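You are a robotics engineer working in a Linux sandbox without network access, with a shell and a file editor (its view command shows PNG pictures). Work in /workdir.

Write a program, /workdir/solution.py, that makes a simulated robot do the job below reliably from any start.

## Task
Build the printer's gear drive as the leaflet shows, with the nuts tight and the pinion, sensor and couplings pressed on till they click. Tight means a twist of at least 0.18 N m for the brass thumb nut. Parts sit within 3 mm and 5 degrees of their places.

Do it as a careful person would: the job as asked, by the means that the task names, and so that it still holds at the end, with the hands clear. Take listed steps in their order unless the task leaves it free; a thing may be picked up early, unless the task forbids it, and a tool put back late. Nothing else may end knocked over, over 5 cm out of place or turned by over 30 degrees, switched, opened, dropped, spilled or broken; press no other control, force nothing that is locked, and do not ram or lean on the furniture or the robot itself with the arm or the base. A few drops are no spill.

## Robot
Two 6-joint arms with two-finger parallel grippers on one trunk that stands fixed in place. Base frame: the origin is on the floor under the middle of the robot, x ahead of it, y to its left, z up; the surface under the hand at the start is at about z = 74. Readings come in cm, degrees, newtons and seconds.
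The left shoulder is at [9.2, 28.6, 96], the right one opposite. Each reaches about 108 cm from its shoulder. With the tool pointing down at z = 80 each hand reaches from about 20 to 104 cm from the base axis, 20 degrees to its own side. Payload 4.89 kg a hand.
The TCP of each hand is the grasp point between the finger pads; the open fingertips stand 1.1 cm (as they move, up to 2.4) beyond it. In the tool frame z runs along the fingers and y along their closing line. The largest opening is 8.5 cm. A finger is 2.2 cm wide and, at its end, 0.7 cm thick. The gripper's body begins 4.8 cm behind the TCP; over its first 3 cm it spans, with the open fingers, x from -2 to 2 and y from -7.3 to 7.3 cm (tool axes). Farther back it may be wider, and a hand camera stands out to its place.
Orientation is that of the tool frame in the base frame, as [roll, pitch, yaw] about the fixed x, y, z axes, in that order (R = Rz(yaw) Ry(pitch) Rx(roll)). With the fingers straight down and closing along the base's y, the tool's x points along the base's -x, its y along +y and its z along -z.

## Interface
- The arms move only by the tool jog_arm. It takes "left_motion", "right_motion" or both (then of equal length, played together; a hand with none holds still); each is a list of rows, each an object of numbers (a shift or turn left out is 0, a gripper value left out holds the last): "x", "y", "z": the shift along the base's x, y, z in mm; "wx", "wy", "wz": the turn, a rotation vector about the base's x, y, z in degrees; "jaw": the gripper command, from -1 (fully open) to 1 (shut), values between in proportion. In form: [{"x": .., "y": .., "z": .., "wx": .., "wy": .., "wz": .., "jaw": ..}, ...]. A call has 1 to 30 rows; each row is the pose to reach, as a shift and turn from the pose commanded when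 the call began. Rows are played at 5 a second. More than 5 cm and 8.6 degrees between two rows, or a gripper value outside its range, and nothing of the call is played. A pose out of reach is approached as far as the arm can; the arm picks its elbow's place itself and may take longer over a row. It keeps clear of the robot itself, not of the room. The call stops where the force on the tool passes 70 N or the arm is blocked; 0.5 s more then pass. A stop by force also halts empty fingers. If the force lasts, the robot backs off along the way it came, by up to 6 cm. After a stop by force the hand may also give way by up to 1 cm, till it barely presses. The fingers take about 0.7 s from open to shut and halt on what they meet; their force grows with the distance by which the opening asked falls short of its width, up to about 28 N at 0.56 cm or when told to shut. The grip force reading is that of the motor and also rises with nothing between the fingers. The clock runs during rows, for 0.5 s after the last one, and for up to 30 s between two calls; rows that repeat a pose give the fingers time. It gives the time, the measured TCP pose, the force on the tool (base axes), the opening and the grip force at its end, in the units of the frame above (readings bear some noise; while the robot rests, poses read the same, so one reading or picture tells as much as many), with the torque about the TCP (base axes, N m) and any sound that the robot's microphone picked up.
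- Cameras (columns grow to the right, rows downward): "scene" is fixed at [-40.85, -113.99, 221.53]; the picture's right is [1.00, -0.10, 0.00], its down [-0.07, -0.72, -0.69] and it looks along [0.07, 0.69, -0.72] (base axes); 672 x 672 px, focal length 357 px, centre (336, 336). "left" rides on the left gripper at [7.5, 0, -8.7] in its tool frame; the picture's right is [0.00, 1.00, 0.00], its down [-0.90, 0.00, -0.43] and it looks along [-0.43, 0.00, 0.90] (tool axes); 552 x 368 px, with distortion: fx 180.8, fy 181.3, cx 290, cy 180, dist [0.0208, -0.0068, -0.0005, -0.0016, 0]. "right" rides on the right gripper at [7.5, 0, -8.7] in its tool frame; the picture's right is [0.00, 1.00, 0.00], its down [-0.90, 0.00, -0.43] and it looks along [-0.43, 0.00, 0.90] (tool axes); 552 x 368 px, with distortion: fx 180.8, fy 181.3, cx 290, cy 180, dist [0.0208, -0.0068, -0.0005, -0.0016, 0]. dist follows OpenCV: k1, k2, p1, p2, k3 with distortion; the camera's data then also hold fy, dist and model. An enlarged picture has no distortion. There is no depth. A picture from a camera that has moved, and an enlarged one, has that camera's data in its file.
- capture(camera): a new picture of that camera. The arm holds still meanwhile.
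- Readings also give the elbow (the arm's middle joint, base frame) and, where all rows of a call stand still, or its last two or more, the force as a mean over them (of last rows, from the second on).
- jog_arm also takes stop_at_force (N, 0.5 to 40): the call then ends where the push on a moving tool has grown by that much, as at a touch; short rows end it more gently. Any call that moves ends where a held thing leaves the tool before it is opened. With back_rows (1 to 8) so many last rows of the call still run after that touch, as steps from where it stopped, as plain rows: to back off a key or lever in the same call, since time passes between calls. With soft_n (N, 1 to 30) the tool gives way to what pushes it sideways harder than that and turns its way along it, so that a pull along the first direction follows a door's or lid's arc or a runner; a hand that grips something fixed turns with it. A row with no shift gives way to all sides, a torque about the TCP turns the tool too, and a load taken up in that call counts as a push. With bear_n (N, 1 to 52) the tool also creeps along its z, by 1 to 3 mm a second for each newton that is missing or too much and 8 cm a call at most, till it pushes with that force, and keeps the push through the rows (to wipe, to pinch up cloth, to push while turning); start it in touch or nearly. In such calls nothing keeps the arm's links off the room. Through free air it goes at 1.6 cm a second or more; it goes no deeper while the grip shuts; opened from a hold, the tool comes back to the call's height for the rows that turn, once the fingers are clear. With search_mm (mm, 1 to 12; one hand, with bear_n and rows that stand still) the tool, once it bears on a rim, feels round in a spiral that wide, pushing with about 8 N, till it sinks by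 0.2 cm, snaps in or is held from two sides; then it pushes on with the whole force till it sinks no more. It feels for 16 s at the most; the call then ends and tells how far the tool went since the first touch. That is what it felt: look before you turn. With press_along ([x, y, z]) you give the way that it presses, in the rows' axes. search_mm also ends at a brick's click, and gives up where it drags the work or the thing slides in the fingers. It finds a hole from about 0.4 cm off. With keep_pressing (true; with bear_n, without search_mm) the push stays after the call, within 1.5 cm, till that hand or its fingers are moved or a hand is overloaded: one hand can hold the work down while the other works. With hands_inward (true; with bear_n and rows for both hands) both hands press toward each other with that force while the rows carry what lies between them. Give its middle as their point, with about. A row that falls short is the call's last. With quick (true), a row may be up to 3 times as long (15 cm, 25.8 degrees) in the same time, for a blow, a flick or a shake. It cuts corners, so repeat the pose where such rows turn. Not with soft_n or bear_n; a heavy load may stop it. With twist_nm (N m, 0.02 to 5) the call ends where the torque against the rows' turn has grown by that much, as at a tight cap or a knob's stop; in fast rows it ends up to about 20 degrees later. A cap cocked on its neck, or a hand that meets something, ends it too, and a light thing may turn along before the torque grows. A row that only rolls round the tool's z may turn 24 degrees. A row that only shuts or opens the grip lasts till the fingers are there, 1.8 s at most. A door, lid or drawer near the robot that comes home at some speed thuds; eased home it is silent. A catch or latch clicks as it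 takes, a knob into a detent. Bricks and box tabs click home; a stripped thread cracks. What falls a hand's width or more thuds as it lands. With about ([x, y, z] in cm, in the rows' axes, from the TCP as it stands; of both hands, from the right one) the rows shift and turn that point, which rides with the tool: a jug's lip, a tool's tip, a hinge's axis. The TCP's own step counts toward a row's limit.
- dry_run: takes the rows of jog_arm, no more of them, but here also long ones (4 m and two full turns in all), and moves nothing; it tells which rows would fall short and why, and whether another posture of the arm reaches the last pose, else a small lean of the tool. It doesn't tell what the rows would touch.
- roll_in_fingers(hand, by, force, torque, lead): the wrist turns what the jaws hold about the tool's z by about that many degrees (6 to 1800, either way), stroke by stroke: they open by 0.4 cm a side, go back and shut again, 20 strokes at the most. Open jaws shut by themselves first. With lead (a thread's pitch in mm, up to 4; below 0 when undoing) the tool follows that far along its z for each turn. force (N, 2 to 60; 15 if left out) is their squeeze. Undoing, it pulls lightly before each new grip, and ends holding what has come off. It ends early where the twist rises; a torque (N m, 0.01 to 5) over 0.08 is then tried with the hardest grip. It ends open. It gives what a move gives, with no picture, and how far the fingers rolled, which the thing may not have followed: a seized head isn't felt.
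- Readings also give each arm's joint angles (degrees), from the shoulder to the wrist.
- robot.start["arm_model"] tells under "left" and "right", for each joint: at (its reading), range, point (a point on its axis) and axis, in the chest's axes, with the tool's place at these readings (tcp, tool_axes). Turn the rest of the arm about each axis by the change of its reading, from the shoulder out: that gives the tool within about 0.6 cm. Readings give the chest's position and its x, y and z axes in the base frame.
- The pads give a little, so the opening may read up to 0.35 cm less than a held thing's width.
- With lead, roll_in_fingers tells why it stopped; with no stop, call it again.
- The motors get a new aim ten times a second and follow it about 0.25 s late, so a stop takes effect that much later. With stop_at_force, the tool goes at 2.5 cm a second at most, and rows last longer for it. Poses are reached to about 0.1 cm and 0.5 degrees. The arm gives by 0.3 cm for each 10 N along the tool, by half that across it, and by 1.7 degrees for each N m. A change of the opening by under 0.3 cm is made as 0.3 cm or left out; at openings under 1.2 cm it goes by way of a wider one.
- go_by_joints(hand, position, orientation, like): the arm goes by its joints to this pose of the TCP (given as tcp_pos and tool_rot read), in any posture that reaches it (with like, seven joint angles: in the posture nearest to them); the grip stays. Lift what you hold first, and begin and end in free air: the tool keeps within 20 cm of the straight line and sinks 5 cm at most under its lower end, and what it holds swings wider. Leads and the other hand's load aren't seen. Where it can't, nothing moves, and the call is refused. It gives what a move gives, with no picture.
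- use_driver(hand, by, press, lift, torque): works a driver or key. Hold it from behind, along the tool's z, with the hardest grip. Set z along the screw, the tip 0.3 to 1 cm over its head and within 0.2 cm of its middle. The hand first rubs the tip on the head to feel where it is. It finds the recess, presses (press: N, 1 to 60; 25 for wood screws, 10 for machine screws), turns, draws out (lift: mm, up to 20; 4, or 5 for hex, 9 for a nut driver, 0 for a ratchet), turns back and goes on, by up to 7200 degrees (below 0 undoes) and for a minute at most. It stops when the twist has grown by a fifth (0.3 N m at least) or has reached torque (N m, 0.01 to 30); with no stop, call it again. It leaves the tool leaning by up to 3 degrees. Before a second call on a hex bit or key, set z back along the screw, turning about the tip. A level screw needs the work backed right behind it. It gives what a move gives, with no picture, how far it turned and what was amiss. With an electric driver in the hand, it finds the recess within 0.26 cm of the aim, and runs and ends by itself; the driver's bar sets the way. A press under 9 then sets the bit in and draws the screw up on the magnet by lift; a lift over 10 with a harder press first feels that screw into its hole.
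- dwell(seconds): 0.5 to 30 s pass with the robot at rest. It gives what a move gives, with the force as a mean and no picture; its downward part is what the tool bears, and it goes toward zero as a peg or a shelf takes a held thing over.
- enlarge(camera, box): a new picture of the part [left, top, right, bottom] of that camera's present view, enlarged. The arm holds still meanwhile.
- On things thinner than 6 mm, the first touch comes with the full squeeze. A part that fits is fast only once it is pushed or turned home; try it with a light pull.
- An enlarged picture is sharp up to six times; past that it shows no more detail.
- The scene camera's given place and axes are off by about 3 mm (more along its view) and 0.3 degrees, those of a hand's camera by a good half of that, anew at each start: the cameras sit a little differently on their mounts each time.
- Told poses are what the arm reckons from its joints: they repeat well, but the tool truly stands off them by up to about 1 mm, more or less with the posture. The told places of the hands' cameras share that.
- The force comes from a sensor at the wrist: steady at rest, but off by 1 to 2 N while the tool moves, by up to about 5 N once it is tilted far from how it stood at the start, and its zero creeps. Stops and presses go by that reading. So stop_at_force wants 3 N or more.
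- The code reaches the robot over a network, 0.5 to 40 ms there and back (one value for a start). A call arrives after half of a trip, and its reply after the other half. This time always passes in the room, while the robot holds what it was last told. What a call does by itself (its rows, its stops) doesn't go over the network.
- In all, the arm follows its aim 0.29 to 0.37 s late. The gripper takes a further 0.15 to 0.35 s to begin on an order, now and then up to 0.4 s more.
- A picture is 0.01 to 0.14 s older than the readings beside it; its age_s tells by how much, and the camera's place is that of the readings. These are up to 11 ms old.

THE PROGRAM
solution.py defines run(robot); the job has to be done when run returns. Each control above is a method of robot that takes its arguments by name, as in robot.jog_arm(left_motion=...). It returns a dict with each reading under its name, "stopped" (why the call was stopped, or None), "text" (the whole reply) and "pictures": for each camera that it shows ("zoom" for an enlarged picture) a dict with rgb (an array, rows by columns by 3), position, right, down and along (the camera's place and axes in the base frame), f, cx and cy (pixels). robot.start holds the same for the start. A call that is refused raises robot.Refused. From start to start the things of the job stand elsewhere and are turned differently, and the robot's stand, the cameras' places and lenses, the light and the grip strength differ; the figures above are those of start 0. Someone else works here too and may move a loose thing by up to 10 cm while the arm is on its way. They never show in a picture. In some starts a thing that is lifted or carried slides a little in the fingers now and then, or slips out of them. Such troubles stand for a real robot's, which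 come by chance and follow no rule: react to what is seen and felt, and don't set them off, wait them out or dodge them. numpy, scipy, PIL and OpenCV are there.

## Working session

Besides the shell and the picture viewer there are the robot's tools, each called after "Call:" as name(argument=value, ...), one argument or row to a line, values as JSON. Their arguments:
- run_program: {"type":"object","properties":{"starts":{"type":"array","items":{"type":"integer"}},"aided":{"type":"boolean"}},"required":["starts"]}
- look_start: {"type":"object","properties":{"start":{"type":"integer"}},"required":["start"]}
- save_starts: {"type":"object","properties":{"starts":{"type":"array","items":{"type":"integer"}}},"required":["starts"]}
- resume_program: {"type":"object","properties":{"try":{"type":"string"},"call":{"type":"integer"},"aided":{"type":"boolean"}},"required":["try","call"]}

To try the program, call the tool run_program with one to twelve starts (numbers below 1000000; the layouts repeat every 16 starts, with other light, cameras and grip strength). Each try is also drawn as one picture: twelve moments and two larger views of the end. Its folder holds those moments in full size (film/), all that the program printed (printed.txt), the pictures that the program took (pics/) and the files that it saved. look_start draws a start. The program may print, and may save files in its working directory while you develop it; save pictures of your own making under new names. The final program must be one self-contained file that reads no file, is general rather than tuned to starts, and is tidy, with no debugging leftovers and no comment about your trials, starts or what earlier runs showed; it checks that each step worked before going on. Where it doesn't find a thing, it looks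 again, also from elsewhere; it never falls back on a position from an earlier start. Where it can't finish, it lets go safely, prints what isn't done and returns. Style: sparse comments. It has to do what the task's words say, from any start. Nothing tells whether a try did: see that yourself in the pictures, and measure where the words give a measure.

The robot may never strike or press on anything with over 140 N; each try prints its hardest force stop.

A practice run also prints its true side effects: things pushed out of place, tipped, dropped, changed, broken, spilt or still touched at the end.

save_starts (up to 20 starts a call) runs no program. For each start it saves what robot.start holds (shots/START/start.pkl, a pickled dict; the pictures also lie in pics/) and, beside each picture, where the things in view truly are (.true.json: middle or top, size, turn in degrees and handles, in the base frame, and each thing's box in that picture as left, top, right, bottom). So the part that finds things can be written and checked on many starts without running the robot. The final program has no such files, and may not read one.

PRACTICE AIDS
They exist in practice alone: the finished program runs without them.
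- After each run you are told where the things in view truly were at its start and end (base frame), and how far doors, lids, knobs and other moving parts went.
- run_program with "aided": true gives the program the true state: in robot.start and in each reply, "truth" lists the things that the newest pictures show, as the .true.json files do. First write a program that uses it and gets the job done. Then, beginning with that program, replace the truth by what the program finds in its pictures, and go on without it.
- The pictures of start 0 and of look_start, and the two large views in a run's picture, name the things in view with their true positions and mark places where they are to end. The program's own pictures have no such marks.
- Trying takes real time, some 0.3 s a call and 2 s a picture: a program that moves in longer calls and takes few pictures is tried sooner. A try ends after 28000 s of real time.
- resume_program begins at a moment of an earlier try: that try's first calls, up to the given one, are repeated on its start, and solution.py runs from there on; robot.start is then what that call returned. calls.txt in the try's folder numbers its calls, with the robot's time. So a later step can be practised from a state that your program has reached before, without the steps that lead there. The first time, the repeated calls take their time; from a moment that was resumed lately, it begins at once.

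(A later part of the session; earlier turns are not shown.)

Call:
run_program(
  starts=[1,2,3,4],
  aided=true,
)

```text
start 1: the program ran to its end; ended at 22 s after 44 calls; force stops 0; side effects: none; picture: runs/006_start1/film.png
truly, at the start (base frame, cm): main gear middle [77.9, 23.7, 75.9], turned -62.0 degrees; bridge gear middle [69.3, 32.7, 75.9], turned -118.0 degrees; step gear middle [92.6, 13.8, 75.9], turned -110.0 degrees; drum gear middle [73.0, 14.4, 75.9], turned -90.0 degrees; idler gear middle [76.2, 34.7, 75.9], turned -177.0 degrees; reduction gear middle [90.6, 29.0, 75.9], turned 64.0 degrees; relay gear middle [81.4, 14.4, 75.9], turned -90.0 degrees; fuser gear middle [81.7, 37.4, 75.3], turned 7.0 degrees; clutch gear middle [71.5, 25.5, 75.9], turned 127.0 degrees; gear cover middle [89.1, -39.5, 76.5], turned -91.0 degrees; spacer sleeve middle [76.1, -39.6, 76.0], turned -68.0 degrees; spacer sleeve middle [73.1, -44.8, 76.0], turned 152.0 degrees; spacer sleeve middle [78.2, -29.6, 76.0], turned 108.0 degrees; brass thumb nut middle [71.6, -25.0, 75.3], turned -90.0 degrees; brass thumb nut middle [71.6, -30.8, 75.3], turned -90.0 degrees; brass thumb nut middle [61.4, -36.4, 74.7], turned 119.0 degrees
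truly, at the end (base frame, cm): main gear middle [77.9, 23.7, 75.9], turned -62.0 degrees; bridge gear middle [69.3, 32.7, 75.9], turned -118.0 degrees; step gear middle [92.6, 13.8, 75.9], turned -110.0 degrees; drum gear middle [73.0, 14.4, 75.9], turned -90.0 degrees; idler gear middle [76.2, 34.7, 75.9], turned -177.0 degrees; reduction gear middle [90.6, 29.0, 75.9], turned 64.0 degrees; relay gear middle [81.4, 14.4, 75.9], turned -90.0 degrees; fuser gear middle [81.7, 37.4, 75.3], turned 7.0 degrees; clutch gear middle [71.5, 25.5, 75.9], turned 127.0 degrees; gear cover middle [89.1, -39.5, 76.5], turned -91.0 degrees; spacer sleeve middle [76.1, -39.6, 76.0], turned -68.0 degrees; spacer sleeve middle [73.1, -44.8, 76.0], turned 152.0 degrees; spacer sleeve middle [78.2, -29.6, 76.0], turned 108.0 degrees; brass thumb nut middle [71.6, -25.0, 75.3], turned -90.0 degrees; brass thumb nut middle [71.6, -30.8, 75.3], turned -90.0 degrees; brass thumb nut middle [61.4, -36.4, 74.7], turned 119.0 degrees

start 2: the program ran to its end; ended at 22 s after 44 calls; force stops 0; side effects: none; picture: runs/006_start2/film.png
truly, at the start (base frame, cm): main gear middle [89.2, 22.2, 75.9], turned -172.0 degrees; bridge gear middle [74.3, 36.7, 76.0], turned -74.0 degrees; step gear middle [89.7, 15.8, 75.9], turned -179.0 degrees; drum gear middle [73.0, 19.4, 75.9], turned -90.0 degrees; idler gear middle [84.1, 30.8, 75.9], turned -52.0 degrees; reduction gear middle [94.6, 30.2, 75.8], turned 70.0 degrees; relay gear middle [81.2, 16.4, 75.9], turned -52.0 degrees; fuser gear middle [82.0, 22.9, 75.9], turned -24.0 degrees; clutch gear middle [75.0, 28.5, 75.9], turned 28.0 degrees; gear cover middle [93.3, -35.5, 76.3], turned 4.0 degrees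; spacer sleeve middle [88.4, -16.1, 74.6], turned 179.0 degrees; spacer sleeve middle [78.6, -21.3, 76.0], turned 64.0 degrees; spacer sleeve middle [87.9, -22.9, 76.0], turned -132.0 degrees; brass thumb nut middle [71.6, -21.0, 75.3], turned -89.0 degrees; brass thumb nut middle [71.7, -26.8, 75.3], turned -89.0 degrees; brass thumb nut middle [59.4, -37.6, 74.7], turned 18.0 degrees
truly, at the end (base frame, cm): main gear middle [89.2, 22.2, 75.9], turned -172.0 degrees; bridge gear middle [74.3, 36.7, 76.0], turned -74.0 degrees; step gear middle [89.7, 15.8, 75.9], turned -179.0 degrees; drum gear middle [73.0, 19.4, 75.9], turned -90.0 degrees; idler gear middle [84.1, 30.8, 75.9], turned -52.0 degrees; reduction gear middle [94.6, 30.2, 75.8], turned 70.0 degrees; relay gear middle [81.2, 16.4, 75.9], turned -52.0 degrees; fuser gear middle [82.0, 22.9, 75.9], turned -24.0 degrees; clutch gear middle [75.0, 28.5, 75.9], turned 28.0 degrees; gear cover middle [93.3, -35.5, 76.3], turned 4.0 degrees; spacer sleeve middle [88.4, -16.1, 74.6], turned 179.0 degrees; spacer sleeve middle [78.6, -21.3, 76.0], turned 64.0 degrees; spacer sleeve middle [87.9, -22.9, 76.0], turned -132.0 degrees; brass thumb nut middle [71.6, -21.0, 75.3], turned -89.0 degrees; brass thumb nut middle [71.7, -26.8, 75.3], turned -89.0 degrees; brass thumb nut middle [59.4, -37.6, 74.7], turned 18.0 degrees

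start 3: the program ran to its end; ended at 25 s after 44 calls; force stops 0; side effects: none; picture: runs/006_start3/film.png
truly, at the start (base frame, cm): main gear middle [81.4, 30.9, 75.9], turned 108.0 degrees; bridge gear middle [69.5, 38.1, 75.9], turned 42.0 degrees; step gear middle [83.1, 21.4, 75.9], turned 1.0 degrees; drum gear middle [73.0, 19.4, 75.9], turned -90.0 degrees; idler gear middle [93.2, 39.6, 75.9], turned 67.0 degrees; reduction gear middle [92.8, 21.5, 75.9], turned 74.0 degrees; relay gear middle [79.2, 37.2, 76.0], turned -180.0 degrees; clutch gear middle [69.7, 29.9, 75.9], turned 149.0 degrees; gear cover middle [87.4, -30.8, 76.5], turned -90.0 degrees; spacer sleeve middle [74.3, -30.7, 76.0], turned -98.0 degrees; spacer sleeve middle [79.0, -29.8, 76.0], turned 104.0 degrees; spacer sleeve middle [76.2, -16.5, 75.4], turned -70.0 degrees; brass thumb nut middle [71.6, -20.0, 75.3], turned -90.0 degrees; brass thumb nut middle [71.6, -25.8, 75.3], turned -90.0 degrees; brass thumb nut middle [51.6, -29.8, 74.7], turned 8.0 degrees; drive coupling middle [62.1, -46.8, 74.7], turned 136.0 degrees
truly, at the end (base frame, cm): main gear middle [81.4, 30.9, 75.9], turned 108.0 degrees; step gear middle [83.1, 21.4, 75.9], turned 1.0 degrees; drum gear middle [73.0, 19.4, 75.9], turned -90.0 degrees; idler gear middle [93.2, 39.6, 75.9], turned 67.0 degrees; reduction gear middle [92.8, 21.5, 75.9], turned 74.0 degrees; relay gear middle [79.2, 37.2, 76.0], turned -180.0 degrees; fuser gear middle [91.7, 11.2, 75.3], turned -161.0 degrees; clutch gear middle [69.7, 29.9, 75.9], turned 149.0 degrees; gear cover middle [87.4, -30.8, 76.5], turned -90.0 degrees; spacer sleeve middle [74.3, -30.7, 76.0], turned -98.0 degrees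; spacer sleeve middle [79.0, -29.8, 76.0], turned 104.0 degrees; spacer sleeve middle [76.2, -16.5, 75.4], turned -70.0 degrees; brass thumb nut middle [71.6, -20.0, 75.3], turned -90.0 degrees; brass thumb nut middle [71.6, -25.8, 75.3], turned -90.0 degrees; brass thumb nut middle [51.6, -29.8, 74.7], turned 8.0 degrees; drive coupling middle [62.1, -46.8, 74.7], turned 136.0 degrees

start 4: the program ran to its end; ended at 25 s after 44 calls; force stops 0; side effects: none; picture: runs/006_start4/film.png
truly, at the start (base frame, cm): main gear middle [81.4, 33.2, 75.9], turned -90.0 degrees; bridge gear middle [70.5, 41.3, 75.9], turned 93.0 degrees; step gear middle [90.6, 26.8, 75.9], turned 69.0 degrees; drum gear middle [73.0, 24.4, 75.9], turned -90.0 degrees; idler gear middle [87.6, 39.4, 75.9], turned 118.0 degrees; reduction gear middle [89.8, 33.2, 75.9], turned -90.0 degrees; relay gear middle [78.6, 44.2, 75.9], turned 176.0 degrees; fuser gear middle [90.9, 46.4, 75.9], turned -1.0 degrees; clutch gear middle [74.7, 33.5, 75.9], turned 83.0 degrees; gear cover middle [88.5, -25.8, 76.5], turned 99.0 degrees; spacer sleeve middle [75.3, -16.6, 76.0], turned -54.0 degrees; spacer sleeve middle [77.7, -41.5, 74.6], turned -175.0 degrees; spacer sleeve middle [76.3, -21.4, 76.0], turned -59.0 degrees; brass thumb nut middle [71.6, -15.0, 75.3], turned -90.0 degrees; brass thumb nut middle [71.6, -20.8, 75.3], turned -90.0 degrees; brass thumb nut middle [60.6, -22.0, 74.7], turned -83.0 degrees
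truly, at the end (base frame, cm): main gear middle [81.4, 33.2, 75.9], turned -90.0 degrees; bridge gear middle [70.5, 41.3, 75.9], turned 93.0 degrees; step gear middle [90.6, 26.8, 75.9], turned 69.0 degrees; drum gear middle [73.0, 24.4, 75.9], turned -90.0 degrees; idler gear middle [87.6, 39.4, 75.9], turned 118.0 degrees; reduction gear middle [89.8, 33.2, 75.9], turned -90.0 degrees; relay gear middle [78.6, 44.2, 75.9], turned 176.0 degrees; fuser gear middle [90.9, 46.4, 75.9], turned -1.0 degrees; clutch gear middle [74.7, 33.5, 75.9], turned 83.0 degrees; gear cover middle [88.5, -25.8, 76.5], turned 99.0 degrees; spacer sleeve middle [75.3, -16.6, 76.0], turned -54.0 degrees; spacer sleeve middle [77.7, -41.5, 74.6], turned -175.0 degrees; spacer sleeve middle [76.3, -21.4, 76.0], turned -59.0 degrees; brass thumb nut middle [71.6, -15.0, 75.3], turned -90.0 degrees; brass thumb nut middle [71.6, -20.8, 75.3], turned -90.0 degrees; brass thumb nut middle [60.6, -22.0, 74.7], turned -83.0 degrees
```

```bash
cd /workdir; ls -la --time-style=full-iso runs/
```

```text
total 40
drwxr-xr-x 10 agent agent 4096 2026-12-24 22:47:45.410001137 +0000 .
drwxr-xr-x  7 agent agent 4096 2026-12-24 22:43:13.226359911 +0000 ..
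drwxr-xr-x  3 agent agent 4096 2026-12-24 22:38:04.553979907 +0000 002_start1
drwxr-xr-x  4 agent agent 4096 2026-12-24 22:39:45.105983582 +0000 003_start0
drwxr-xr-x  4 agent agent 4096 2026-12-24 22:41:26.769987298 +0000 004_start0
drwxr-xr-x  4 agent agent 4096 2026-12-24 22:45:47.073996812 +0000 005_start0
drwxr-xr-x  4 agent agent 4096 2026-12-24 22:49:12.402004316 +0000 006_start1
drwxr-xr-x  4 agent agent 4096 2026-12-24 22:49:19.086004561 +0000 006_start2
drwxr-xr-x  4 agent agent 4096 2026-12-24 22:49:14.538004395 +0000 006_start3
drwxr-xr-x  4 agent agent 4096 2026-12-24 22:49:24.034004742 +0000 006_start4
```

Call:
run_program(
  starts=[5,6,7,8,9,10,11,12,13,14,15],
  aided=true,
)

```text
start 5: the program ran to its end; ended at 21 s after 44 calls; force stops 0; side effects: none; picture: runs/007_start5/film.png
truly, at the start (base frame, cm): main gear middle [78.6, 29.4, 75.9], turned -8.0 degrees; bridge gear middle [70.0, 39.6, 75.9], turned -139.0 degrees; step gear middle [91.0, 14.8, 75.9], turned -176.0 degrees; drum gear middle [73.0, 19.4, 75.9], turned -90.0 degrees; idler gear middle [90.7, 34.1, 75.9], turned -176.0 degrees; reduction gear middle [89.8, 28.2, 75.9], turned -90.0 degrees; relay gear middle [81.8, 22.6, 75.9], turned 33.0 degrees; fuser gear middle [83.4, 38.8, 75.9], turned -52.0 degrees; clutch gear middle [71.2, 25.0, 75.9], turned 174.0 degrees; gear cover middle [87.4, -30.8, 76.5], turned -90.0 degrees; spacer sleeve middle [73.2, -30.2, 76.0], turned 127.0 degrees; spacer sleeve middle [81.3, -15.0, 74.6], turned -6.0 degrees; spacer sleeve middle [78.1, -46.9, 74.6], turned 177.0 degrees; brass thumb nut middle [71.6, -20.0, 75.3], turned -90.0 degrees; brass thumb nut middle [71.6, -25.8, 75.3], turned -90.0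 degrees; brass thumb nut middle [64.1, -33.9, 74.7], turned 5.0 degrees
truly, at the end (base frame, cm): main gear middle [78.6, 29.4, 75.9], turned -8.0 degrees; bridge gear middle [70.0, 39.6, 75.9], turned -139.0 degrees; step gear middle [91.0, 14.8, 75.9], turned -176.0 degrees; drum gear middle [73.0, 19.4, 75.9], turned -90.0 degrees; idler gear middle [90.7, 34.1, 75.9], turned -176.0 degrees; reduction gear middle [89.8, 28.2, 75.9], turned -90.0 degrees; relay gear middle [81.8, 22.6, 75.9], turned 33.0 degrees; fuser gear middle [83.4, 38.8, 75.9], turned -52.0 degrees; clutch gear middle [71.2, 25.0, 75.9], turned 174.0 degrees; gear cover middle [87.4, -30.8, 76.5], turned -90.0 degrees; spacer sleeve middle [73.2, -30.2, 76.0], turned 127.0 degrees; spacer sleeve middle [81.3, -15.0, 74.6], turned -6.0 degrees; spacer sleeve middle [78.1, -46.9, 74.6], turned 177.0 degrees; brass thumb nut middle [71.6, -20.0, 75.3], turned -90.0 degrees; brass thumb nut middle [71.6, -25.8, 75.3], turned -90.0 degrees; brass thumb nut middle [64.1, -33.9, 74.7], turned 5.0 degrees

start 6: the program ran to its end; ended at 24 s after 44 calls; force stops 0; side effects: none; picture: runs/007_start6/film.png
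truly, at the start (base frame, cm): main gear middle [81.8, 39.3, 75.9], turned -51.0 degrees; bridge gear middle [72.3, 37.9, 75.9], turned -173.0 degrees; step gear middle [89.8, 47.4, 75.8], turned -150.0 degrees; drum gear middle [93.2, 25.6, 75.9], turned -1.0 degrees; idler gear middle [93.6, 39.8, 75.9], turned 28.0 degrees; reduction gear middle [71.4, 47.7, 75.7], turned -101.0 degrees; relay gear middle [81.4, 24.4, 75.9], turned -90.0 degrees; fuser gear middle [78.3, 46.6, 75.9], turned 104.0 degrees; clutch gear middle [71.9, 30.7, 75.9], turned -139.0 degrees; gear cover middle [87.4, -25.8, 76.5], turned -90.0 degrees; spacer sleeve middle [76.2, -18.7, 76.0], turned -5.0 degrees; spacer sleeve middle [75.7, -25.8, 76.0], turned 166.0 degrees; spacer sleeve middle [83.3, -40.0, 75.4], turned -33.0 degrees; brass thumb nut middle [71.6, -15.0, 75.3], turned -90.0 degrees; brass thumb nut middle [60.1, -19.0, 74.7], turned -129.0 degrees; brass thumb nut middle [58.0, -29.3, 74.7], turned -76.0 degrees
truly, at the end (base frame, cm): main gear middle [81.8, 39.3, 75.9], turned -51.0 degrees; bridge gear middle [72.3, 37.9, 75.9], turned -173.0 degrees; step gear middle [89.8, 47.4, 75.8], turned -150.0 degrees; drum gear middle [93.2, 25.6, 75.9], turned -1.0 degrees; idler gear middle [93.6, 39.8, 75.9], turned 28.0 degrees; reduction gear middle [71.4, 47.7, 75.7], turned -101.0 degrees; relay gear middle [81.4, 24.4, 75.9], turned -90.0 degrees; clutch gear middle [71.9, 30.7, 75.9], turned -139.0 degrees; gear cover middle [87.4, -25.8, 76.5], turned -90.0 degrees; spacer sleeve middle [76.2, -18.7, 76.0], turned -5.0 degrees; spacer sleeve middle [75.7, -25.8, 76.0], turned 166.0 degrees; spacer sleeve middle [83.3, -40.0, 75.4], turned -33.0 degrees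; brass thumb nut middle [71.6, -15.0, 75.3], turned -90.0 degrees; brass thumb nut middle [60.1, -19.0, 74.7], turned -129.0 degrees; brass thumb nut middle [58.0, -29.3, 74.7], turned -76.0 degrees; drive coupling middle [63.7, -30.9, 74.7], turned 102.0 degrees

start 7: the program ran to its end; ended at 23 s after 44 calls; force stops 0; side effects: none; picture: runs/007_start7/film.png
truly, at the start (base frame, cm): main gear middle [80.5, 36.3, 75.9], turned 17.0 degrees; bridge gear middle [69.4, 44.1, 75.9], turned 150.0 degrees; step gear middle [80.5, 26.8, 75.9], turned 57.0 degrees; drum gear middle [73.0, 24.4, 75.9], turned -90.0 degrees; idler gear middle [80.2, 47.9, 75.7], turned -88.0 degrees; reduction gear middle [93.0, 38.1, 75.9], turned -115.0 degrees; relay gear middle [93.2, 47.5, 75.3], turned 176.0 degrees; fuser gear middle [90.0, 30.6, 75.9], turned 65.0 degrees; clutch gear middle [73.3, 35.3, 75.9], turned -11.0 degrees; gear cover middle [93.9, -29.9, 76.3], turned -3.0 degrees; spacer sleeve middle [78.8, -24.9, 76.0], turned -167.0 degrees; spacer sleeve middle [87.0, -20.8, 76.0], turned -73.0 degrees; spacer sleeve middle [78.4, -11.6, 75.4], turned -158.0 degrees; brass thumb nut middle [78.3, -35.4, 75.3], turned -178.0 degrees; brass thumb nut middle [71.6, -20.8, 75.3], turned -90.0 degrees; brass thumb nut middle [51.6, -33.5, 74.7], turned 34.0 degrees
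truly, at the end (base frame, cm): main gear middle [80.5, 36.3, 75.9], turned 17.0 degrees; step gear middle [80.5, 26.8, 75.9], turned 57.0 degrees; drum gear middle [73.0, 24.4, 75.9], turned -90.0 degrees; reduction gear middle [93.0, 38.1, 75.9], turned -115.0 degrees; relay gear middle [93.2, 47.5, 75.3], turned 176.0 degrees; fuser gear middle [90.0, 30.6, 75.9], turned 65.0 degrees; clutch gear middle [73.3, 35.3, 75.9], turned -11.0 degrees; gear cover middle [93.9, -29.9, 76.3], turned -3.0 degrees; spacer sleeve middle [78.8, -24.9, 76.0], turned -167.0 degrees; spacer sleeve middle [87.0, -20.8, 76.0], turned -73.0 degrees; spacer sleeve middle [78.4, -11.6, 75.4], turned -158.0 degrees; brass thumb nut middle [78.3, -35.4, 75.3], turned -178.0 degrees; brass thumb nut middle [71.6, -20.8, 75.3], turned -90.0 degrees; brass thumb nut middle [51.6, -33.5, 74.7], turned 34.0 degrees; drive coupling middle [66.1, -26.4, 74.7], turned -175.0 degrees; drive coupling middle [61.8, -23.8, 74.7], turned -61.0 degrees

start 8: the program ran to its end; ended at 24 s after 44 calls; force stops 0; side effects: none; picture: runs/007_start8/film.png
truly, at the start (base frame, cm): main gear middle [80.6, 27.8, 75.9], turned -142.0 degrees; bridge gear middle [71.3, 35.8, 75.9], turned 44.0 degrees; step gear middle [83.9, 11.8, 75.9], turned -173.0 degrees; drum gear middle [74.3, 15.3, 75.9], turned -88.0 degrees; idler gear middle [84.5, 37.6, 75.9], turned 76.0 degrees; reduction gear middle [93.5, 36.0, 75.9], turned 159.0 degrees; relay gear middle [82.4, 18.3, 75.9], turned 74.0 degrees; fuser gear middle [93.3, 14.2, 75.9], turned 47.0 degrees; clutch gear middle [67.5, 26.1, 75.3], turned -74.0 degrees; gear cover middle [87.4, -35.8, 76.5], turned -90.0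 degrees; spacer sleeve middle [73.0, -30.6, 76.0], turned -79.0 degrees; spacer sleeve middle [77.9, -26.9, 76.0], turned 48.0 degrees; spacer sleeve middle [77.2, -34.2, 76.0], turned -90.0 degrees; brass thumb nut middle [75.8, -21.4, 74.8], turned -171.0 degrees; brass thumb nut middle [59.3, -31.7, 74.7], turned 0.0 degrees; brass thumb nut middle [68.0, -47.9, 75.0], turned 162.0 degrees
truly, at the end (base frame, cm): main gear middle [80.6, 27.8, 75.9], turned -142.0 degrees; bridge gear middle [71.3, 35.8, 75.9], turned 44.0 degrees; step gear middle [83.9, 11.8, 75.9], turned -173.0 degrees; drum gear middle [74.3, 15.3, 75.9], turned -88.0 degrees; idler gear middle [84.5, 37.6, 75.9], turned 76.0 degrees; reduction gear middle [93.5, 36.0, 75.9], turned 159.0 degrees; relay gear middle [82.4, 18.3, 75.9], turned 74.0 degrees; fuser gear middle [93.3, 14.2, 75.9], turned 47.0 degrees; clutch gear middle [67.5, 26.1, 75.3], turned -74.0 degrees; gear cover middle [87.4, -35.8, 76.5], turned -90.0 degrees; spacer sleeve middle [73.0, -30.6, 76.0], turned -79.0 degrees; spacer sleeve middle [77.9, -26.9, 76.0], turned 48.0 degrees; spacer sleeve middle [77.2, -34.2, 76.0], turned -90.0 degrees; brass thumb nut middle [75.8, -21.4, 74.8], turned -171.0 degrees; brass thumb nut middle [59.3, -31.7, 74.7], turned 0.0 degrees; brass thumb nut middle [68.0, -47.9, 75.0], turned 162.0 degrees

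start 9: the program ran to its end; ended at 24 s after 44 calls; force stops 0; side effects: none; picture: runs/007_start9/film.png
truly, at the start (base frame, cm): main gear middle [83.2, 37.4, 75.8], turned -85.0 degrees; bridge gear middle [72.6, 36.2, 75.9], turned 3.0 degrees; step gear middle [89.1, 16.6, 75.9], turned -2.0 degrees; drum gear middle [73.0, 14.4, 75.9], turned -90.0 degrees; idler gear middle [92.5, 32.8, 75.9], turned -25.0 degrees; reduction gear middle [92.4, 26.2, 75.9], turned -104.0 degrees; relay gear middle [79.8, 15.4, 76.0], turned 80.0 degrees; fuser gear middle [85.4, 29.3, 75.9], turned -27.0 degrees; clutch gear middle [71.5, 21.9, 75.9], turned 5.0 degrees; gear cover middle [87.4, -35.8, 76.5], turned -90.0 degrees; spacer sleeve middle [85.0, -19.7, 74.6], turned -178.0 degrees; spacer sleeve middle [74.1, -32.8, 76.0], turned 175.0 degrees; spacer sleeve middle [79.1, -30.8, 76.0], turned 156.0 degrees; brass thumb nut middle [78.5, -26.7, 75.3], turned 73.0 degrees; brass thumb nut middle [70.0, -31.4, 75.3], turned -16.0 degrees; brass thumb nut middle [56.6, -36.9, 74.7], turned 28.0 degrees
truly, at the end (base frame, cm): main gear middle [83.2, 37.4, 75.8], turned -85.0 degrees; bridge gear middle [72.6, 36.2, 75.9], turned 3.0 degrees; step gear middle [89.1, 16.6, 75.9], turned -2.0 degrees; drum gear middle [73.0, 14.4, 75.9], turned -90.0 degrees; idler gear middle [92.5, 32.8, 75.9], turned -25.0 degrees; reduction gear middle [92.4, 26.2, 75.9], turned -104.0 degrees; relay gear middle [79.8, 15.4, 76.0], turned 80.0 degrees; fuser gear middle [85.4, 29.3, 75.9], turned -27.0 degrees; clutch gear middle [71.5, 21.9, 75.9], turned 5.0 degrees; gear cover middle [87.4, -35.8, 76.5], turned -90.0 degrees; spacer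 sleeve middle [85.0, -19.7, 74.6], turned -178.0 degrees; spacer sleeve middle [74.1, -32.8, 76.0], turned 175.0 degrees; spacer sleeve middle [79.1, -30.8, 76.0], turned 156.0 degrees; brass thumb nut middle [78.5, -26.7, 75.3], turned 73.0 degrees; brass thumb nut middle [70.0, -31.4, 75.3], turned -16.0 degrees; brass thumb nut middle [56.6, -36.9, 74.7], turned 28.0 degrees

start 10: the program ran to its end; ended at 22 s after 44 calls; force stops 0; side effects: none; picture: runs/007_start10/film.png
truly, at the start (base frame, cm): main gear middle [86.4, 23.2, 75.9], turned -90.0 degrees; bridge gear middle [75.9, 36.0, 75.9], turned -162.0 degrees; step gear middle [95.4, 18.9, 75.9], turned -173.0 degrees; drum gear middle [78.0, 14.4, 75.9], turned -90.0 degrees; idler gear middle [99.4, 28.7, 75.8], turned 48.0 degrees; reduction gear middle [88.7, 33.8, 75.9], turned -179.0 degrees; relay gear middle [88.1, 15.8, 76.0], turned 44.0 degrees; fuser gear middle [82.3, 38.0, 75.3], turned 161.0 degrees; clutch gear middle [80.8, 29.1, 75.9], turned 26.0 degrees; gear cover middle [92.4, -35.8, 76.5], turned -90.0 degrees; spacer sleeve middle [80.8, -30.2, 76.0], turned 114.0 degrees; spacer sleeve middle [79.5, -35.2, 76.0], turned -177.0 degrees; brass thumb nut middle [76.6, -25.0, 75.3], turned -90.0 degrees; brass thumb nut middle [62.5, -27.1, 74.7], turned 92.0 degrees; brass thumb nut middle [67.2, -36.6, 74.7], turned -112.0 degrees; drive coupling middle [62.6, -32.6, 74.7], turned -171.0 degrees
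truly, at the end (base frame, cm): main gear middle [86.4, 23.2, 75.9], turned -90.0 degrees; bridge gear middle [75.9, 36.0, 75.9], turned -162.0 degrees; step gear middle [95.4, 18.9, 75.9], turned -173.0 degrees; drum gear middle [78.0, 14.4, 75.9], turned -90.0 degrees; idler gear middle [99.4, 28.7, 75.8], turned 48.0 degrees; reduction gear middle [88.7, 33.8, 75.9], turned -179.0 degrees; relay gear middle [88.1, 15.8, 76.0], turned 44.0 degrees; fuser gear middle [82.3, 38.0, 75.3], turned 161.0 degrees; clutch gear middle [80.8, 29.1, 75.9], turned 26.0 degrees; gear cover middle [92.4, -35.8, 76.5], turned -90.0 degrees; spacer sleeve middle [80.8, -30.2, 76.0], turned 114.0 degrees; spacer sleeve middle [79.5, -35.2, 76.0], turned -177.0 degrees; brass thumb nut middle [76.6, -25.0, 75.3], turned -90.0 degrees; brass thumb nut middle [62.5, -27.1, 74.7], turned 92.0 degrees; brass thumb nut middle [67.2, -36.6, 74.7], turned -112.0 degrees; drive coupling middle [62.6, -32.6, 74.7], turned -171.0 degrees

start 11: the program ran to its end; ended at 27 s after 44 calls; force stops 0; side effects: none; picture: runs/007_start11/film.png
truly, at the start (base frame, cm): main gear middle [93.2, 46.4, 75.9], turned -84.0 degrees; bridge gear middle [69.0, 46.7, 75.9], turned 163.0 degrees; step gear middle [82.9, 34.8, 75.9], turned -9.0 degrees; drum gear middle [73.0, 29.4, 75.9], turned -90.0 degrees; idler gear middle [86.7, 47.6, 75.9], turned -79.0 degrees; reduction gear middle [89.8, 38.2, 75.9], turned -90.0 degrees; relay gear middle [81.6, 26.8, 75.9], turned 119.0 degrees; fuser gear middle [87.8, 29.5, 75.9], turned 171.0 degrees; clutch gear middle [75.6, 40.7, 75.9], turned 16.0 degrees; gear cover middle [87.4, -20.8, 76.5], turned -90.0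 degrees; spacer sleeve middle [77.2, -10.0, 76.0], turned -90.0 degrees; spacer sleeve middle [77.2, -14.6, 76.0], turned -90.0 degrees; spacer sleeve middle [81.2, -6.3, 75.4], turned -175.0 degrees; brass thumb nut middle [71.6, -10.0, 75.3], turned -90.0 degrees; brass thumb nut middle [71.6, -15.8, 75.3], turned -90.0 degrees; brass thumb nut middle [61.3, -19.7, 74.7], turned -158.0 degrees
truly, at the end (base frame, cm): main gear middle [93.2, 46.4, 75.9], turned -84.0 degrees; bridge gear middle [69.0, 46.7, 75.9], turned 163.0 degrees; step gear middle [82.9, 34.8, 75.9], turned -9.0 degrees; drum gear middle [73.0, 29.4, 75.9], turned -90.0 degrees; idler gear middle [86.7, 47.6, 75.9], turned -79.0 degrees; reduction gear middle [89.8, 38.2, 75.9], turned -90.0 degrees; relay gear middle [81.6, 26.8, 75.9], turned 119.0 degrees; fuser gear middle [87.8, 29.5, 75.9], turned 171.0 degrees; clutch gear middle [75.6, 40.7, 75.9], turned 16.0 degrees; gear cover middle [87.4, -20.8, 76.5], turned -90.0 degrees; spacer sleeve middle [77.2, -10.0, 76.0], turned -90.0 degrees; spacer sleeve middle [77.2, -14.6, 76.0], turned -90.0 degrees; spacer sleeve middle [81.2, -6.3, 75.4], turned -175.0 degrees; brass thumb nut middle [71.6, -10.0, 75.3], turned -90.0 degrees; brass thumb nut middle [71.6, -15.8, 75.3], turned -90.0 degrees; brass thumb nut middle [61.3, -19.7, 74.7], turned -158.0 degrees

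start 12: the program ran to its end; ended at 25 s after 44 calls; force stops 0; side effects: none; picture: runs/007_start12/film.png
truly, at the start (base frame, cm): main gear middle [86.1, 34.4, 75.9], turned 171.0 degrees; bridge gear middle [78.0, 37.0, 75.9], turned -90.0 degrees; step gear middle [93.0, 34.4, 75.9], turned -93.0 degrees; drum gear middle [78.0, 19.4, 75.9], turned -90.0 degrees; idler gear middle [100.1, 38.3, 75.7], turned 174.0 degrees; reduction gear middle [93.8, 41.4, 75.9], turned 103.0 degrees; relay gear middle [89.0, 26.3, 75.9], turned 37.0 degrees; fuser gear middle [85.2, 45.1, 75.3], turned -162.0 degrees; clutch gear middle [80.2, 26.7, 75.9], turned -10.0 degrees; gear cover middle [92.4, -30.8, 76.5], turned -90.0 degrees; spacer sleeve middle [79.0, -32.2, 76.0], turned 90.0 degrees; spacer sleeve middle [83.1, -27.8, 76.0], turned -127.0 degrees; spacer sleeve middle [89.9, -15.0, 74.6], turned 6.0 degrees; brass thumb nut middle [82.3, -17.9, 75.3], turned 77.0 degrees; brass thumb nut middle [76.6, -25.8, 75.3], turned -90.0 degrees; brass thumb nut middle [61.3, -36.7, 74.7], turned -114.0 degrees
truly, at the end (base frame, cm): main gear middle [86.1, 34.4, 75.9], turned 171.0 degrees; bridge gear middle [78.0, 37.0, 75.9], turned -90.0 degrees; step gear middle [93.0, 34.4, 75.9], turned -93.0 degrees; drum gear middle [78.0, 19.4, 75.9], turned -90.0 degrees; idler gear middle [100.1, 38.3, 75.7], turned 174.0 degrees; reduction gear middle [93.8, 41.4, 75.9], turned 103.0 degrees; relay gear middle [89.0, 26.3, 75.9], turned 37.0 degrees; fuser gear middle [85.2, 45.1, 75.3], turned -162.0 degrees; clutch gear middle [80.2, 26.7, 75.9], turned -10.0 degrees; gear cover middle [92.4, -30.8, 76.5], turned -90.0 degrees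; spacer sleeve middle [79.0, -32.2, 76.0], turned 90.0 degrees; spacer sleeve middle [83.1, -27.8, 76.0], turned -127.0 degrees; spacer sleeve middle [89.9, -15.0, 74.6], turned 6.0 degrees; brass thumb nut middle [82.3, -17.9, 75.3], turned 77.0 degrees; brass thumb nut middle [76.6, -25.8, 75.3], turned -90.0 degrees; brass thumb nut middle [61.3, -36.7, 74.7], turned -114.0 degrees

start 13: the program ran to its end; ended at 23 s after 44 calls; force stops 0; side effects: none; picture: runs/007_start13/film.png
truly, at the start (base frame, cm): main gear middle [81.4, 28.2, 75.9], turned -90.0 degrees; bridge gear middle [71.1, 38.9, 75.9], turned 13.0 degrees; step gear middle [87.7, 14.9, 75.9], turned -8.0 degrees; drum gear middle [73.0, 19.4, 75.9], turned -90.0 degrees; idler gear middle [88.7, 43.0, 75.6], turned -107.0 degrees; reduction gear middle [92.8, 27.3, 75.9], turned -104.0 degrees; relay gear middle [81.4, 19.4, 75.9], turned -90.0 degrees; fuser gear middle [86.2, 33.9, 75.9], turned 105.0 degrees; clutch gear middle [74.9, 28.8, 75.9], turned 20.0 degrees; gear cover middle [87.4, -30.8, 76.5], turned -90.0 degrees; spacer sleeve middle [76.6, -22.7, 76.0], turned -171.0 degrees; spacer sleeve middle [75.5, -26.0, 76.0], turned 146.0 degrees; spacer sleeve middle [74.2, -35.2, 76.0], turned 136.0 degrees; brass thumb nut middle [71.6, -20.0, 75.3], turned -90.0 degrees; brass thumb nut middle [71.6, -25.8, 75.3], turned -90.0 degrees; brass thumb nut middle [71.1, -43.1, 75.3], turned -39.0 degrees
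truly, at the end (base frame, cm): main gear middle [81.4, 28.2, 75.9], turned -90.0 degrees; step gear middle [87.7, 14.9, 75.9], turned -8.0 degrees; drum gear middle [73.0, 19.4, 75.9], turned -90.0 degrees; idler gear middle [88.7, 43.0, 75.6], turned -107.0 degrees; reduction gear middle [92.8, 27.3, 75.9], turned -104.0 degrees; relay gear middle [81.4, 19.4, 75.9], turned -90.0 degrees; fuser gear middle [86.2, 33.9, 75.9], turned 105.0 degrees; clutch gear middle [74.9, 28.8, 75.9], turned 20.0 degrees; gear cover middle [87.4, -30.8, 76.5], turned -90.0 degrees; spacer sleeve middle [76.6, -22.7, 76.0], turned -171.0 degrees; spacer sleeve middle [75.5, -26.0, 76.0], turned 146.0 degrees; spacer sleeve middle [74.2, -35.2, 76.0], turned 136.0 degrees; brass thumb nut middle [71.6, -20.0, 75.3], turned -90.0 degrees; brass thumb nut middle [71.6, -25.8, 75.3], turned -90.0 degrees; brass thumb nut middle [71.1, -43.1, 75.3], turned -39.0 degrees; drive coupling middle [65.1, -33.0, 74.7], turned -24.0 degrees

start 14: the program ran to its end; ended at 24 s after 44 calls; force stops 0; side effects: none; picture: runs/007_start14/film.png
truly, at the start (base frame, cm): main gear middle [81.4, 23.2, 75.9], turned -90.0 degrees; bridge gear middle [75.0, 33.9, 75.9], turned 12.0 degrees; step gear middle [88.5, 9.9, 75.9], turned 177.0 degrees; drum gear middle [73.0, 14.4, 75.9], turned -90.0 degrees; idler gear middle [78.9, 14.8, 75.9], turned 88.0 degrees; reduction gear middle [93.5, 25.2, 75.9], turned 144.0 degrees; relay gear middle [89.9, 16.0, 76.0], turned 9.0 degrees; fuser gear middle [99.0, 7.5, 75.3], turned -164.0 degrees; clutch gear middle [70.2, 24.7, 75.9], turned 0.0 degrees; gear cover middle [89.0, -33.3, 76.5], turned 94.0 degrees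; spacer sleeve middle [77.9, -35.9, 76.0], turned 114.0 degrees; spacer sleeve middle [79.2, -23.5, 76.0], turned -11.0 degrees; spacer sleeve middle [76.1, -32.5, 76.0], turned 114.0 degrees; brass thumb nut middle [71.6, -25.0, 75.3], turned -90.0 degrees; brass thumb nut middle [71.6, -30.8, 75.3], turned -90.0 degrees; brass thumb nut middle [63.7, -36.8, 74.7], turned -98.0 degrees
truly, at the end (base frame, cm): main gear middle [81.4, 23.2, 75.9], turned -90.0 degrees; bridge gear middle [75.0, 33.9, 75.9], turned 12.0 degrees; step gear middle [88.5, 9.9, 75.9], turned 177.0 degrees; drum gear middle [73.0, 14.4, 75.9], turned -90.0 degrees; idler gear middle [78.9, 14.8, 75.9], turned 88.0 degrees; reduction gear middle [93.5, 25.2, 75.9], turned 144.0 degrees; relay gear middle [89.9, 16.0, 76.0], turned 9.0 degrees; fuser gear middle [99.0, 7.5, 75.3], turned -164.0 degrees; clutch gear middle [70.2, 24.7, 75.9], turned 0.0 degrees; gear cover middle [89.0, -33.3, 76.5], turned 94.0 degrees; spacer sleeve middle [77.9, -35.9, 76.0], turned 114.0 degrees; spacer sleeve middle [79.2, -23.5, 76.0], turned -11.0 degrees; spacer sleeve middle [76.1, -32.5, 76.0], turned 114.0 degrees; brass thumb nut middle [71.6, -25.0, 75.3], turned -90.0 degrees; brass thumb nut middle [71.6, -30.8, 75.3], turned -90.0 degrees; brass thumb nut middle [63.7, -36.8, 74.7], turned -98.0 degrees

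start 15: the program ran to its end; ended at 24 s after 44 calls; force stops 0; side effects: none; picture: runs/007_start15/film.png
truly, at the start (base frame, cm): main gear middle [81.4, 28.2, 75.9], turned -90.0 degrees; bridge gear middle [72.1, 33.8, 75.9], turned 15.0 degrees; step gear middle [87.6, 17.3, 75.9], turned -159.0 degrees; drum gear middle [73.0, 19.4, 75.9], turned -90.0 degrees; idler gear middle [94.7, 39.9, 75.8], turned -120.0 degrees; reduction gear middle [94.5, 28.0, 75.8], turned -168.0 degrees; relay gear middle [68.2, 42.1, 75.3], turned 76.0 degrees; fuser gear middle [84.9, 41.4, 75.9], turned 155.0 degrees; clutch gear middle [70.6, 28.1, 75.9], turned -163.0 degrees; gear cover middle [87.4, -30.8, 76.5], turned -90.0 degrees; spacer sleeve middle [85.1, -16.4, 75.4], turned -169.0 degrees; spacer sleeve middle [78.8, -28.5, 76.0], turned 14.0 degrees; brass thumb nut middle [71.6, -20.0, 75.3], turned -90.0 degrees; brass thumb nut middle [71.6, -25.8, 75.3], turned -90.0 degrees; brass thumb nut middle [57.2, -32.8, 74.7], turned -141.0 degrees; drive coupling middle [72.3, -31.3, 75.3], turned 45.0 degrees
truly, at the end (base frame, cm): main gear middle [81.4, 28.2, 75.9], turned -90.0 degrees; bridge gear middle [72.1, 33.8, 75.9], turned 15.0 degrees; step gear middle [87.6, 17.3, 75.9], turned -159.0 degrees; drum gear middle [73.0, 19.4, 75.9], turned -90.0 degrees; idler gear middle [94.7, 39.9, 75.8], turned -120.0 degrees; reduction gear middle [94.5, 28.0, 75.8], turned -168.0 degrees; fuser gear middle [84.9, 41.4, 75.9], turned 155.0 degrees; clutch gear middle [70.6, 28.1, 75.9], turned -163.0 degrees; gear cover middle [87.4, -30.8, 76.5], turned -90.0 degrees; spacer sleeve middle [85.1, -16.4, 75.4], turned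 -169.0 degrees; spacer sleeve middle [78.8, -28.5, 76.0], turned 14.0 degrees; spacer sleeve middle [79.0, -42.5, 76.0], turned -70.0 degrees; brass thumb nut middle [71.6, -20.0, 75.3], turned -90.0 degrees; brass thumb nut middle [71.6, -25.8, 75.3], turned -90.0 degrees; brass thumb nut middle [57.2, -32.8, 74.7], turned -141.0 degrees; drive coupling middle [72.3, -31.3, 75.3], turned 45.0 degrees
```

```bash
cd /workdir; cat > tmp/sv.py <<'EOF'
import pickle,glob
def load(s):
    return pickle.load(open(sorted(glob.glob(f'/workdir/runs/00[567]_start{s}/survey.pkl'))[-1],'rb'))
EOF
cd tmp; python3 -c "
from sv import *
for s in range(16):
    o,t=load(s)
    f=lambda x: f\"{x['name'].split()[0 if 'gear' in x['name'].split()[1] else 1]} {x['centre']} y{x['yaw']:.0f} t{x['tilt']}\"
    print(s,len(t),'; '.join(f(x) for x in t if x['name'] in('motor pinion','speed sensor','drive coupling','drive frame') or (x['tilt']>25) ))
"
```

```text
0 24 coupling [71.4, -21.9, 75.3] y105 t0; pinion [82.4, -35.3, 74.7] y-138 t97; sensor [77.4, -35.1, 75.0] y-5 t109; frame [81.9, 8.7, 77.7] y-90 t0; coupling [61.7, -30.3, 74.7] y27 t0
1 17 coupling [67.1, -52.3, 74.7] y-119 t0
2 18 sleeve [88.4, -16.1, 74.6] y179 t90; pinion [81.7, -44.6, 75.3] y33 t97; coupling [63.3, -28.1, 74.7] y-4 t0
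3 19 fuser [91.7, 11.2, 75.3] y-161 t133; coupling [71.5, -34.3, 75.3] y-17 t0; pinion [78.0, -40.5, 75.4] y141 t90; coupling [62.1, -46.8, 74.7] y136 t0
4 17 sleeve [77.7, -41.5, 74.6] y-175 t90; coupling [68.0, -34.8, 74.7] y-78 t0
5 16 sleeve [81.3, -15.0, 74.6] y-6 t90; sleeve [78.1, -46.9, 74.6] y177 t90
6 21 coupling [63.7, -30.9, 74.7] y102 t0; coupling [61.1, -24.3, 74.7] y-67 t0; pinion [72.7, -32.8, 75.3] y-22 t90; sensor [74.0, -37.9, 75.2] y-146 t90
7 20 coupling [66.1, -26.4, 74.7] y-175 t0; pinion [85.9, -15.9, 75.4] y162 t90; sensor [73.0, -34.5, 75.2] y114 t90; coupling [61.8, -23.8, 74.7] y-61 t0
8 17 clutch [67.5, 26.1, 75.3] y-74 t90; thumb [68.0, -47.9, 75.0] y162 t30; coupling [64.5, -36.2, 74.7] y-106 t0
9 17 sleeve [85.0, -19.7, 74.6] y-178 t90; pinion [78.7, -40.7, 75.4] y110 t90
10 18 fuser [82.3, 38.0, 75.3] y161 t49; coupling [62.6, -32.6, 74.7] y-171 t0; coupling [67.2, -46.9, 74.7] y-64 t0
11 17 coupling [64.3, -26.6, 74.7] y16 t0
12 18 fuser [85.2, 45.1, 75.3] y-162 t133; sleeve [89.9, -15.0, 74.6] y6 t90; coupling [68.0, -39.6, 74.7] y164 t0; coupling [63.1, -29.6, 74.7] y-28 t0
13 17 coupling [65.1, -33.0, 74.7] y-24 t0
14 16 fuser [99.0, 7.5, 75.3] y-164 t131
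15 18 coupling [72.3, -31.3, 75.3] y45 t0; pinion [72.8, -43.8, 75.3] y141 t97
```

```bash
cd /workdir/tmp; cat >> sv.py <<'EOF'
import numpy as np, cv2
def ortho(pics,x0,x1,y0,y1,z,res):
    xs=np.arange(x1,x0,-res); ys=np.arange(y1,y0,-res)
    X,Y=np.meshgrid(xs,ys,indexing='ij'); P=np.stack([X,Y,np.full_like(X,z)],-1)
    out=np.zeros(X.shape+(3,),np.uint8); best=np.full(X.shape,1e9)
    for p in pics:
        d=P-p['position']; Z=d@p['along']; u=(d@p['right'])/Z*p['f']+p['cx']; v=(d@p['down'])/Z*p['f']+p['cy']
        h,w=p['rgb'].shape[:2]
        im=cv2.remap(p['rgb'],u.astype('f4'),v.astype('f4'),cv2.INTER_LINEAR)
        c=np.hypot(d[...,0],d[...,1]); ok=(u>0)&(v>0)&(u<w-1)&(v<h-1)&(c<best-1e-3)
        out[ok]=im[ok]; best[ok]=c[ok]
    return out[:,:,::-1].copy()
EOF
python3 -c "
from sv import *
ims=[];ims2=[]
for s in range(16):
    o,t=load(s)
    dr=[x for x in t if x['name']=='gear cover'][0]
    yo={0:0,1:-15,2:-10,3:-10,4:-5,5:-10,6:-5,7:-5,8:-15,9:-15,10:-15,11:0,12:-10,13:-10,14:-15,15:-10}[s]
    im=ortho(o['R0']['zoom']+o['R1']['zoom']+o['R2']['zoom'],56,100,-42+yo,-2+yo,75,0.08)
    cv2.putText(im,str(s),(5,25),0,1,(0,0,255),2); ims.append(im)
for k in range(2):
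    cv2.imwrite(f'r{k}.png',np.vstack([np.hstack(ims[k*8:k*8+4]),np.hstack(ims[k*8+4:k*8+8])]))
"
```

```text
(no output)
```

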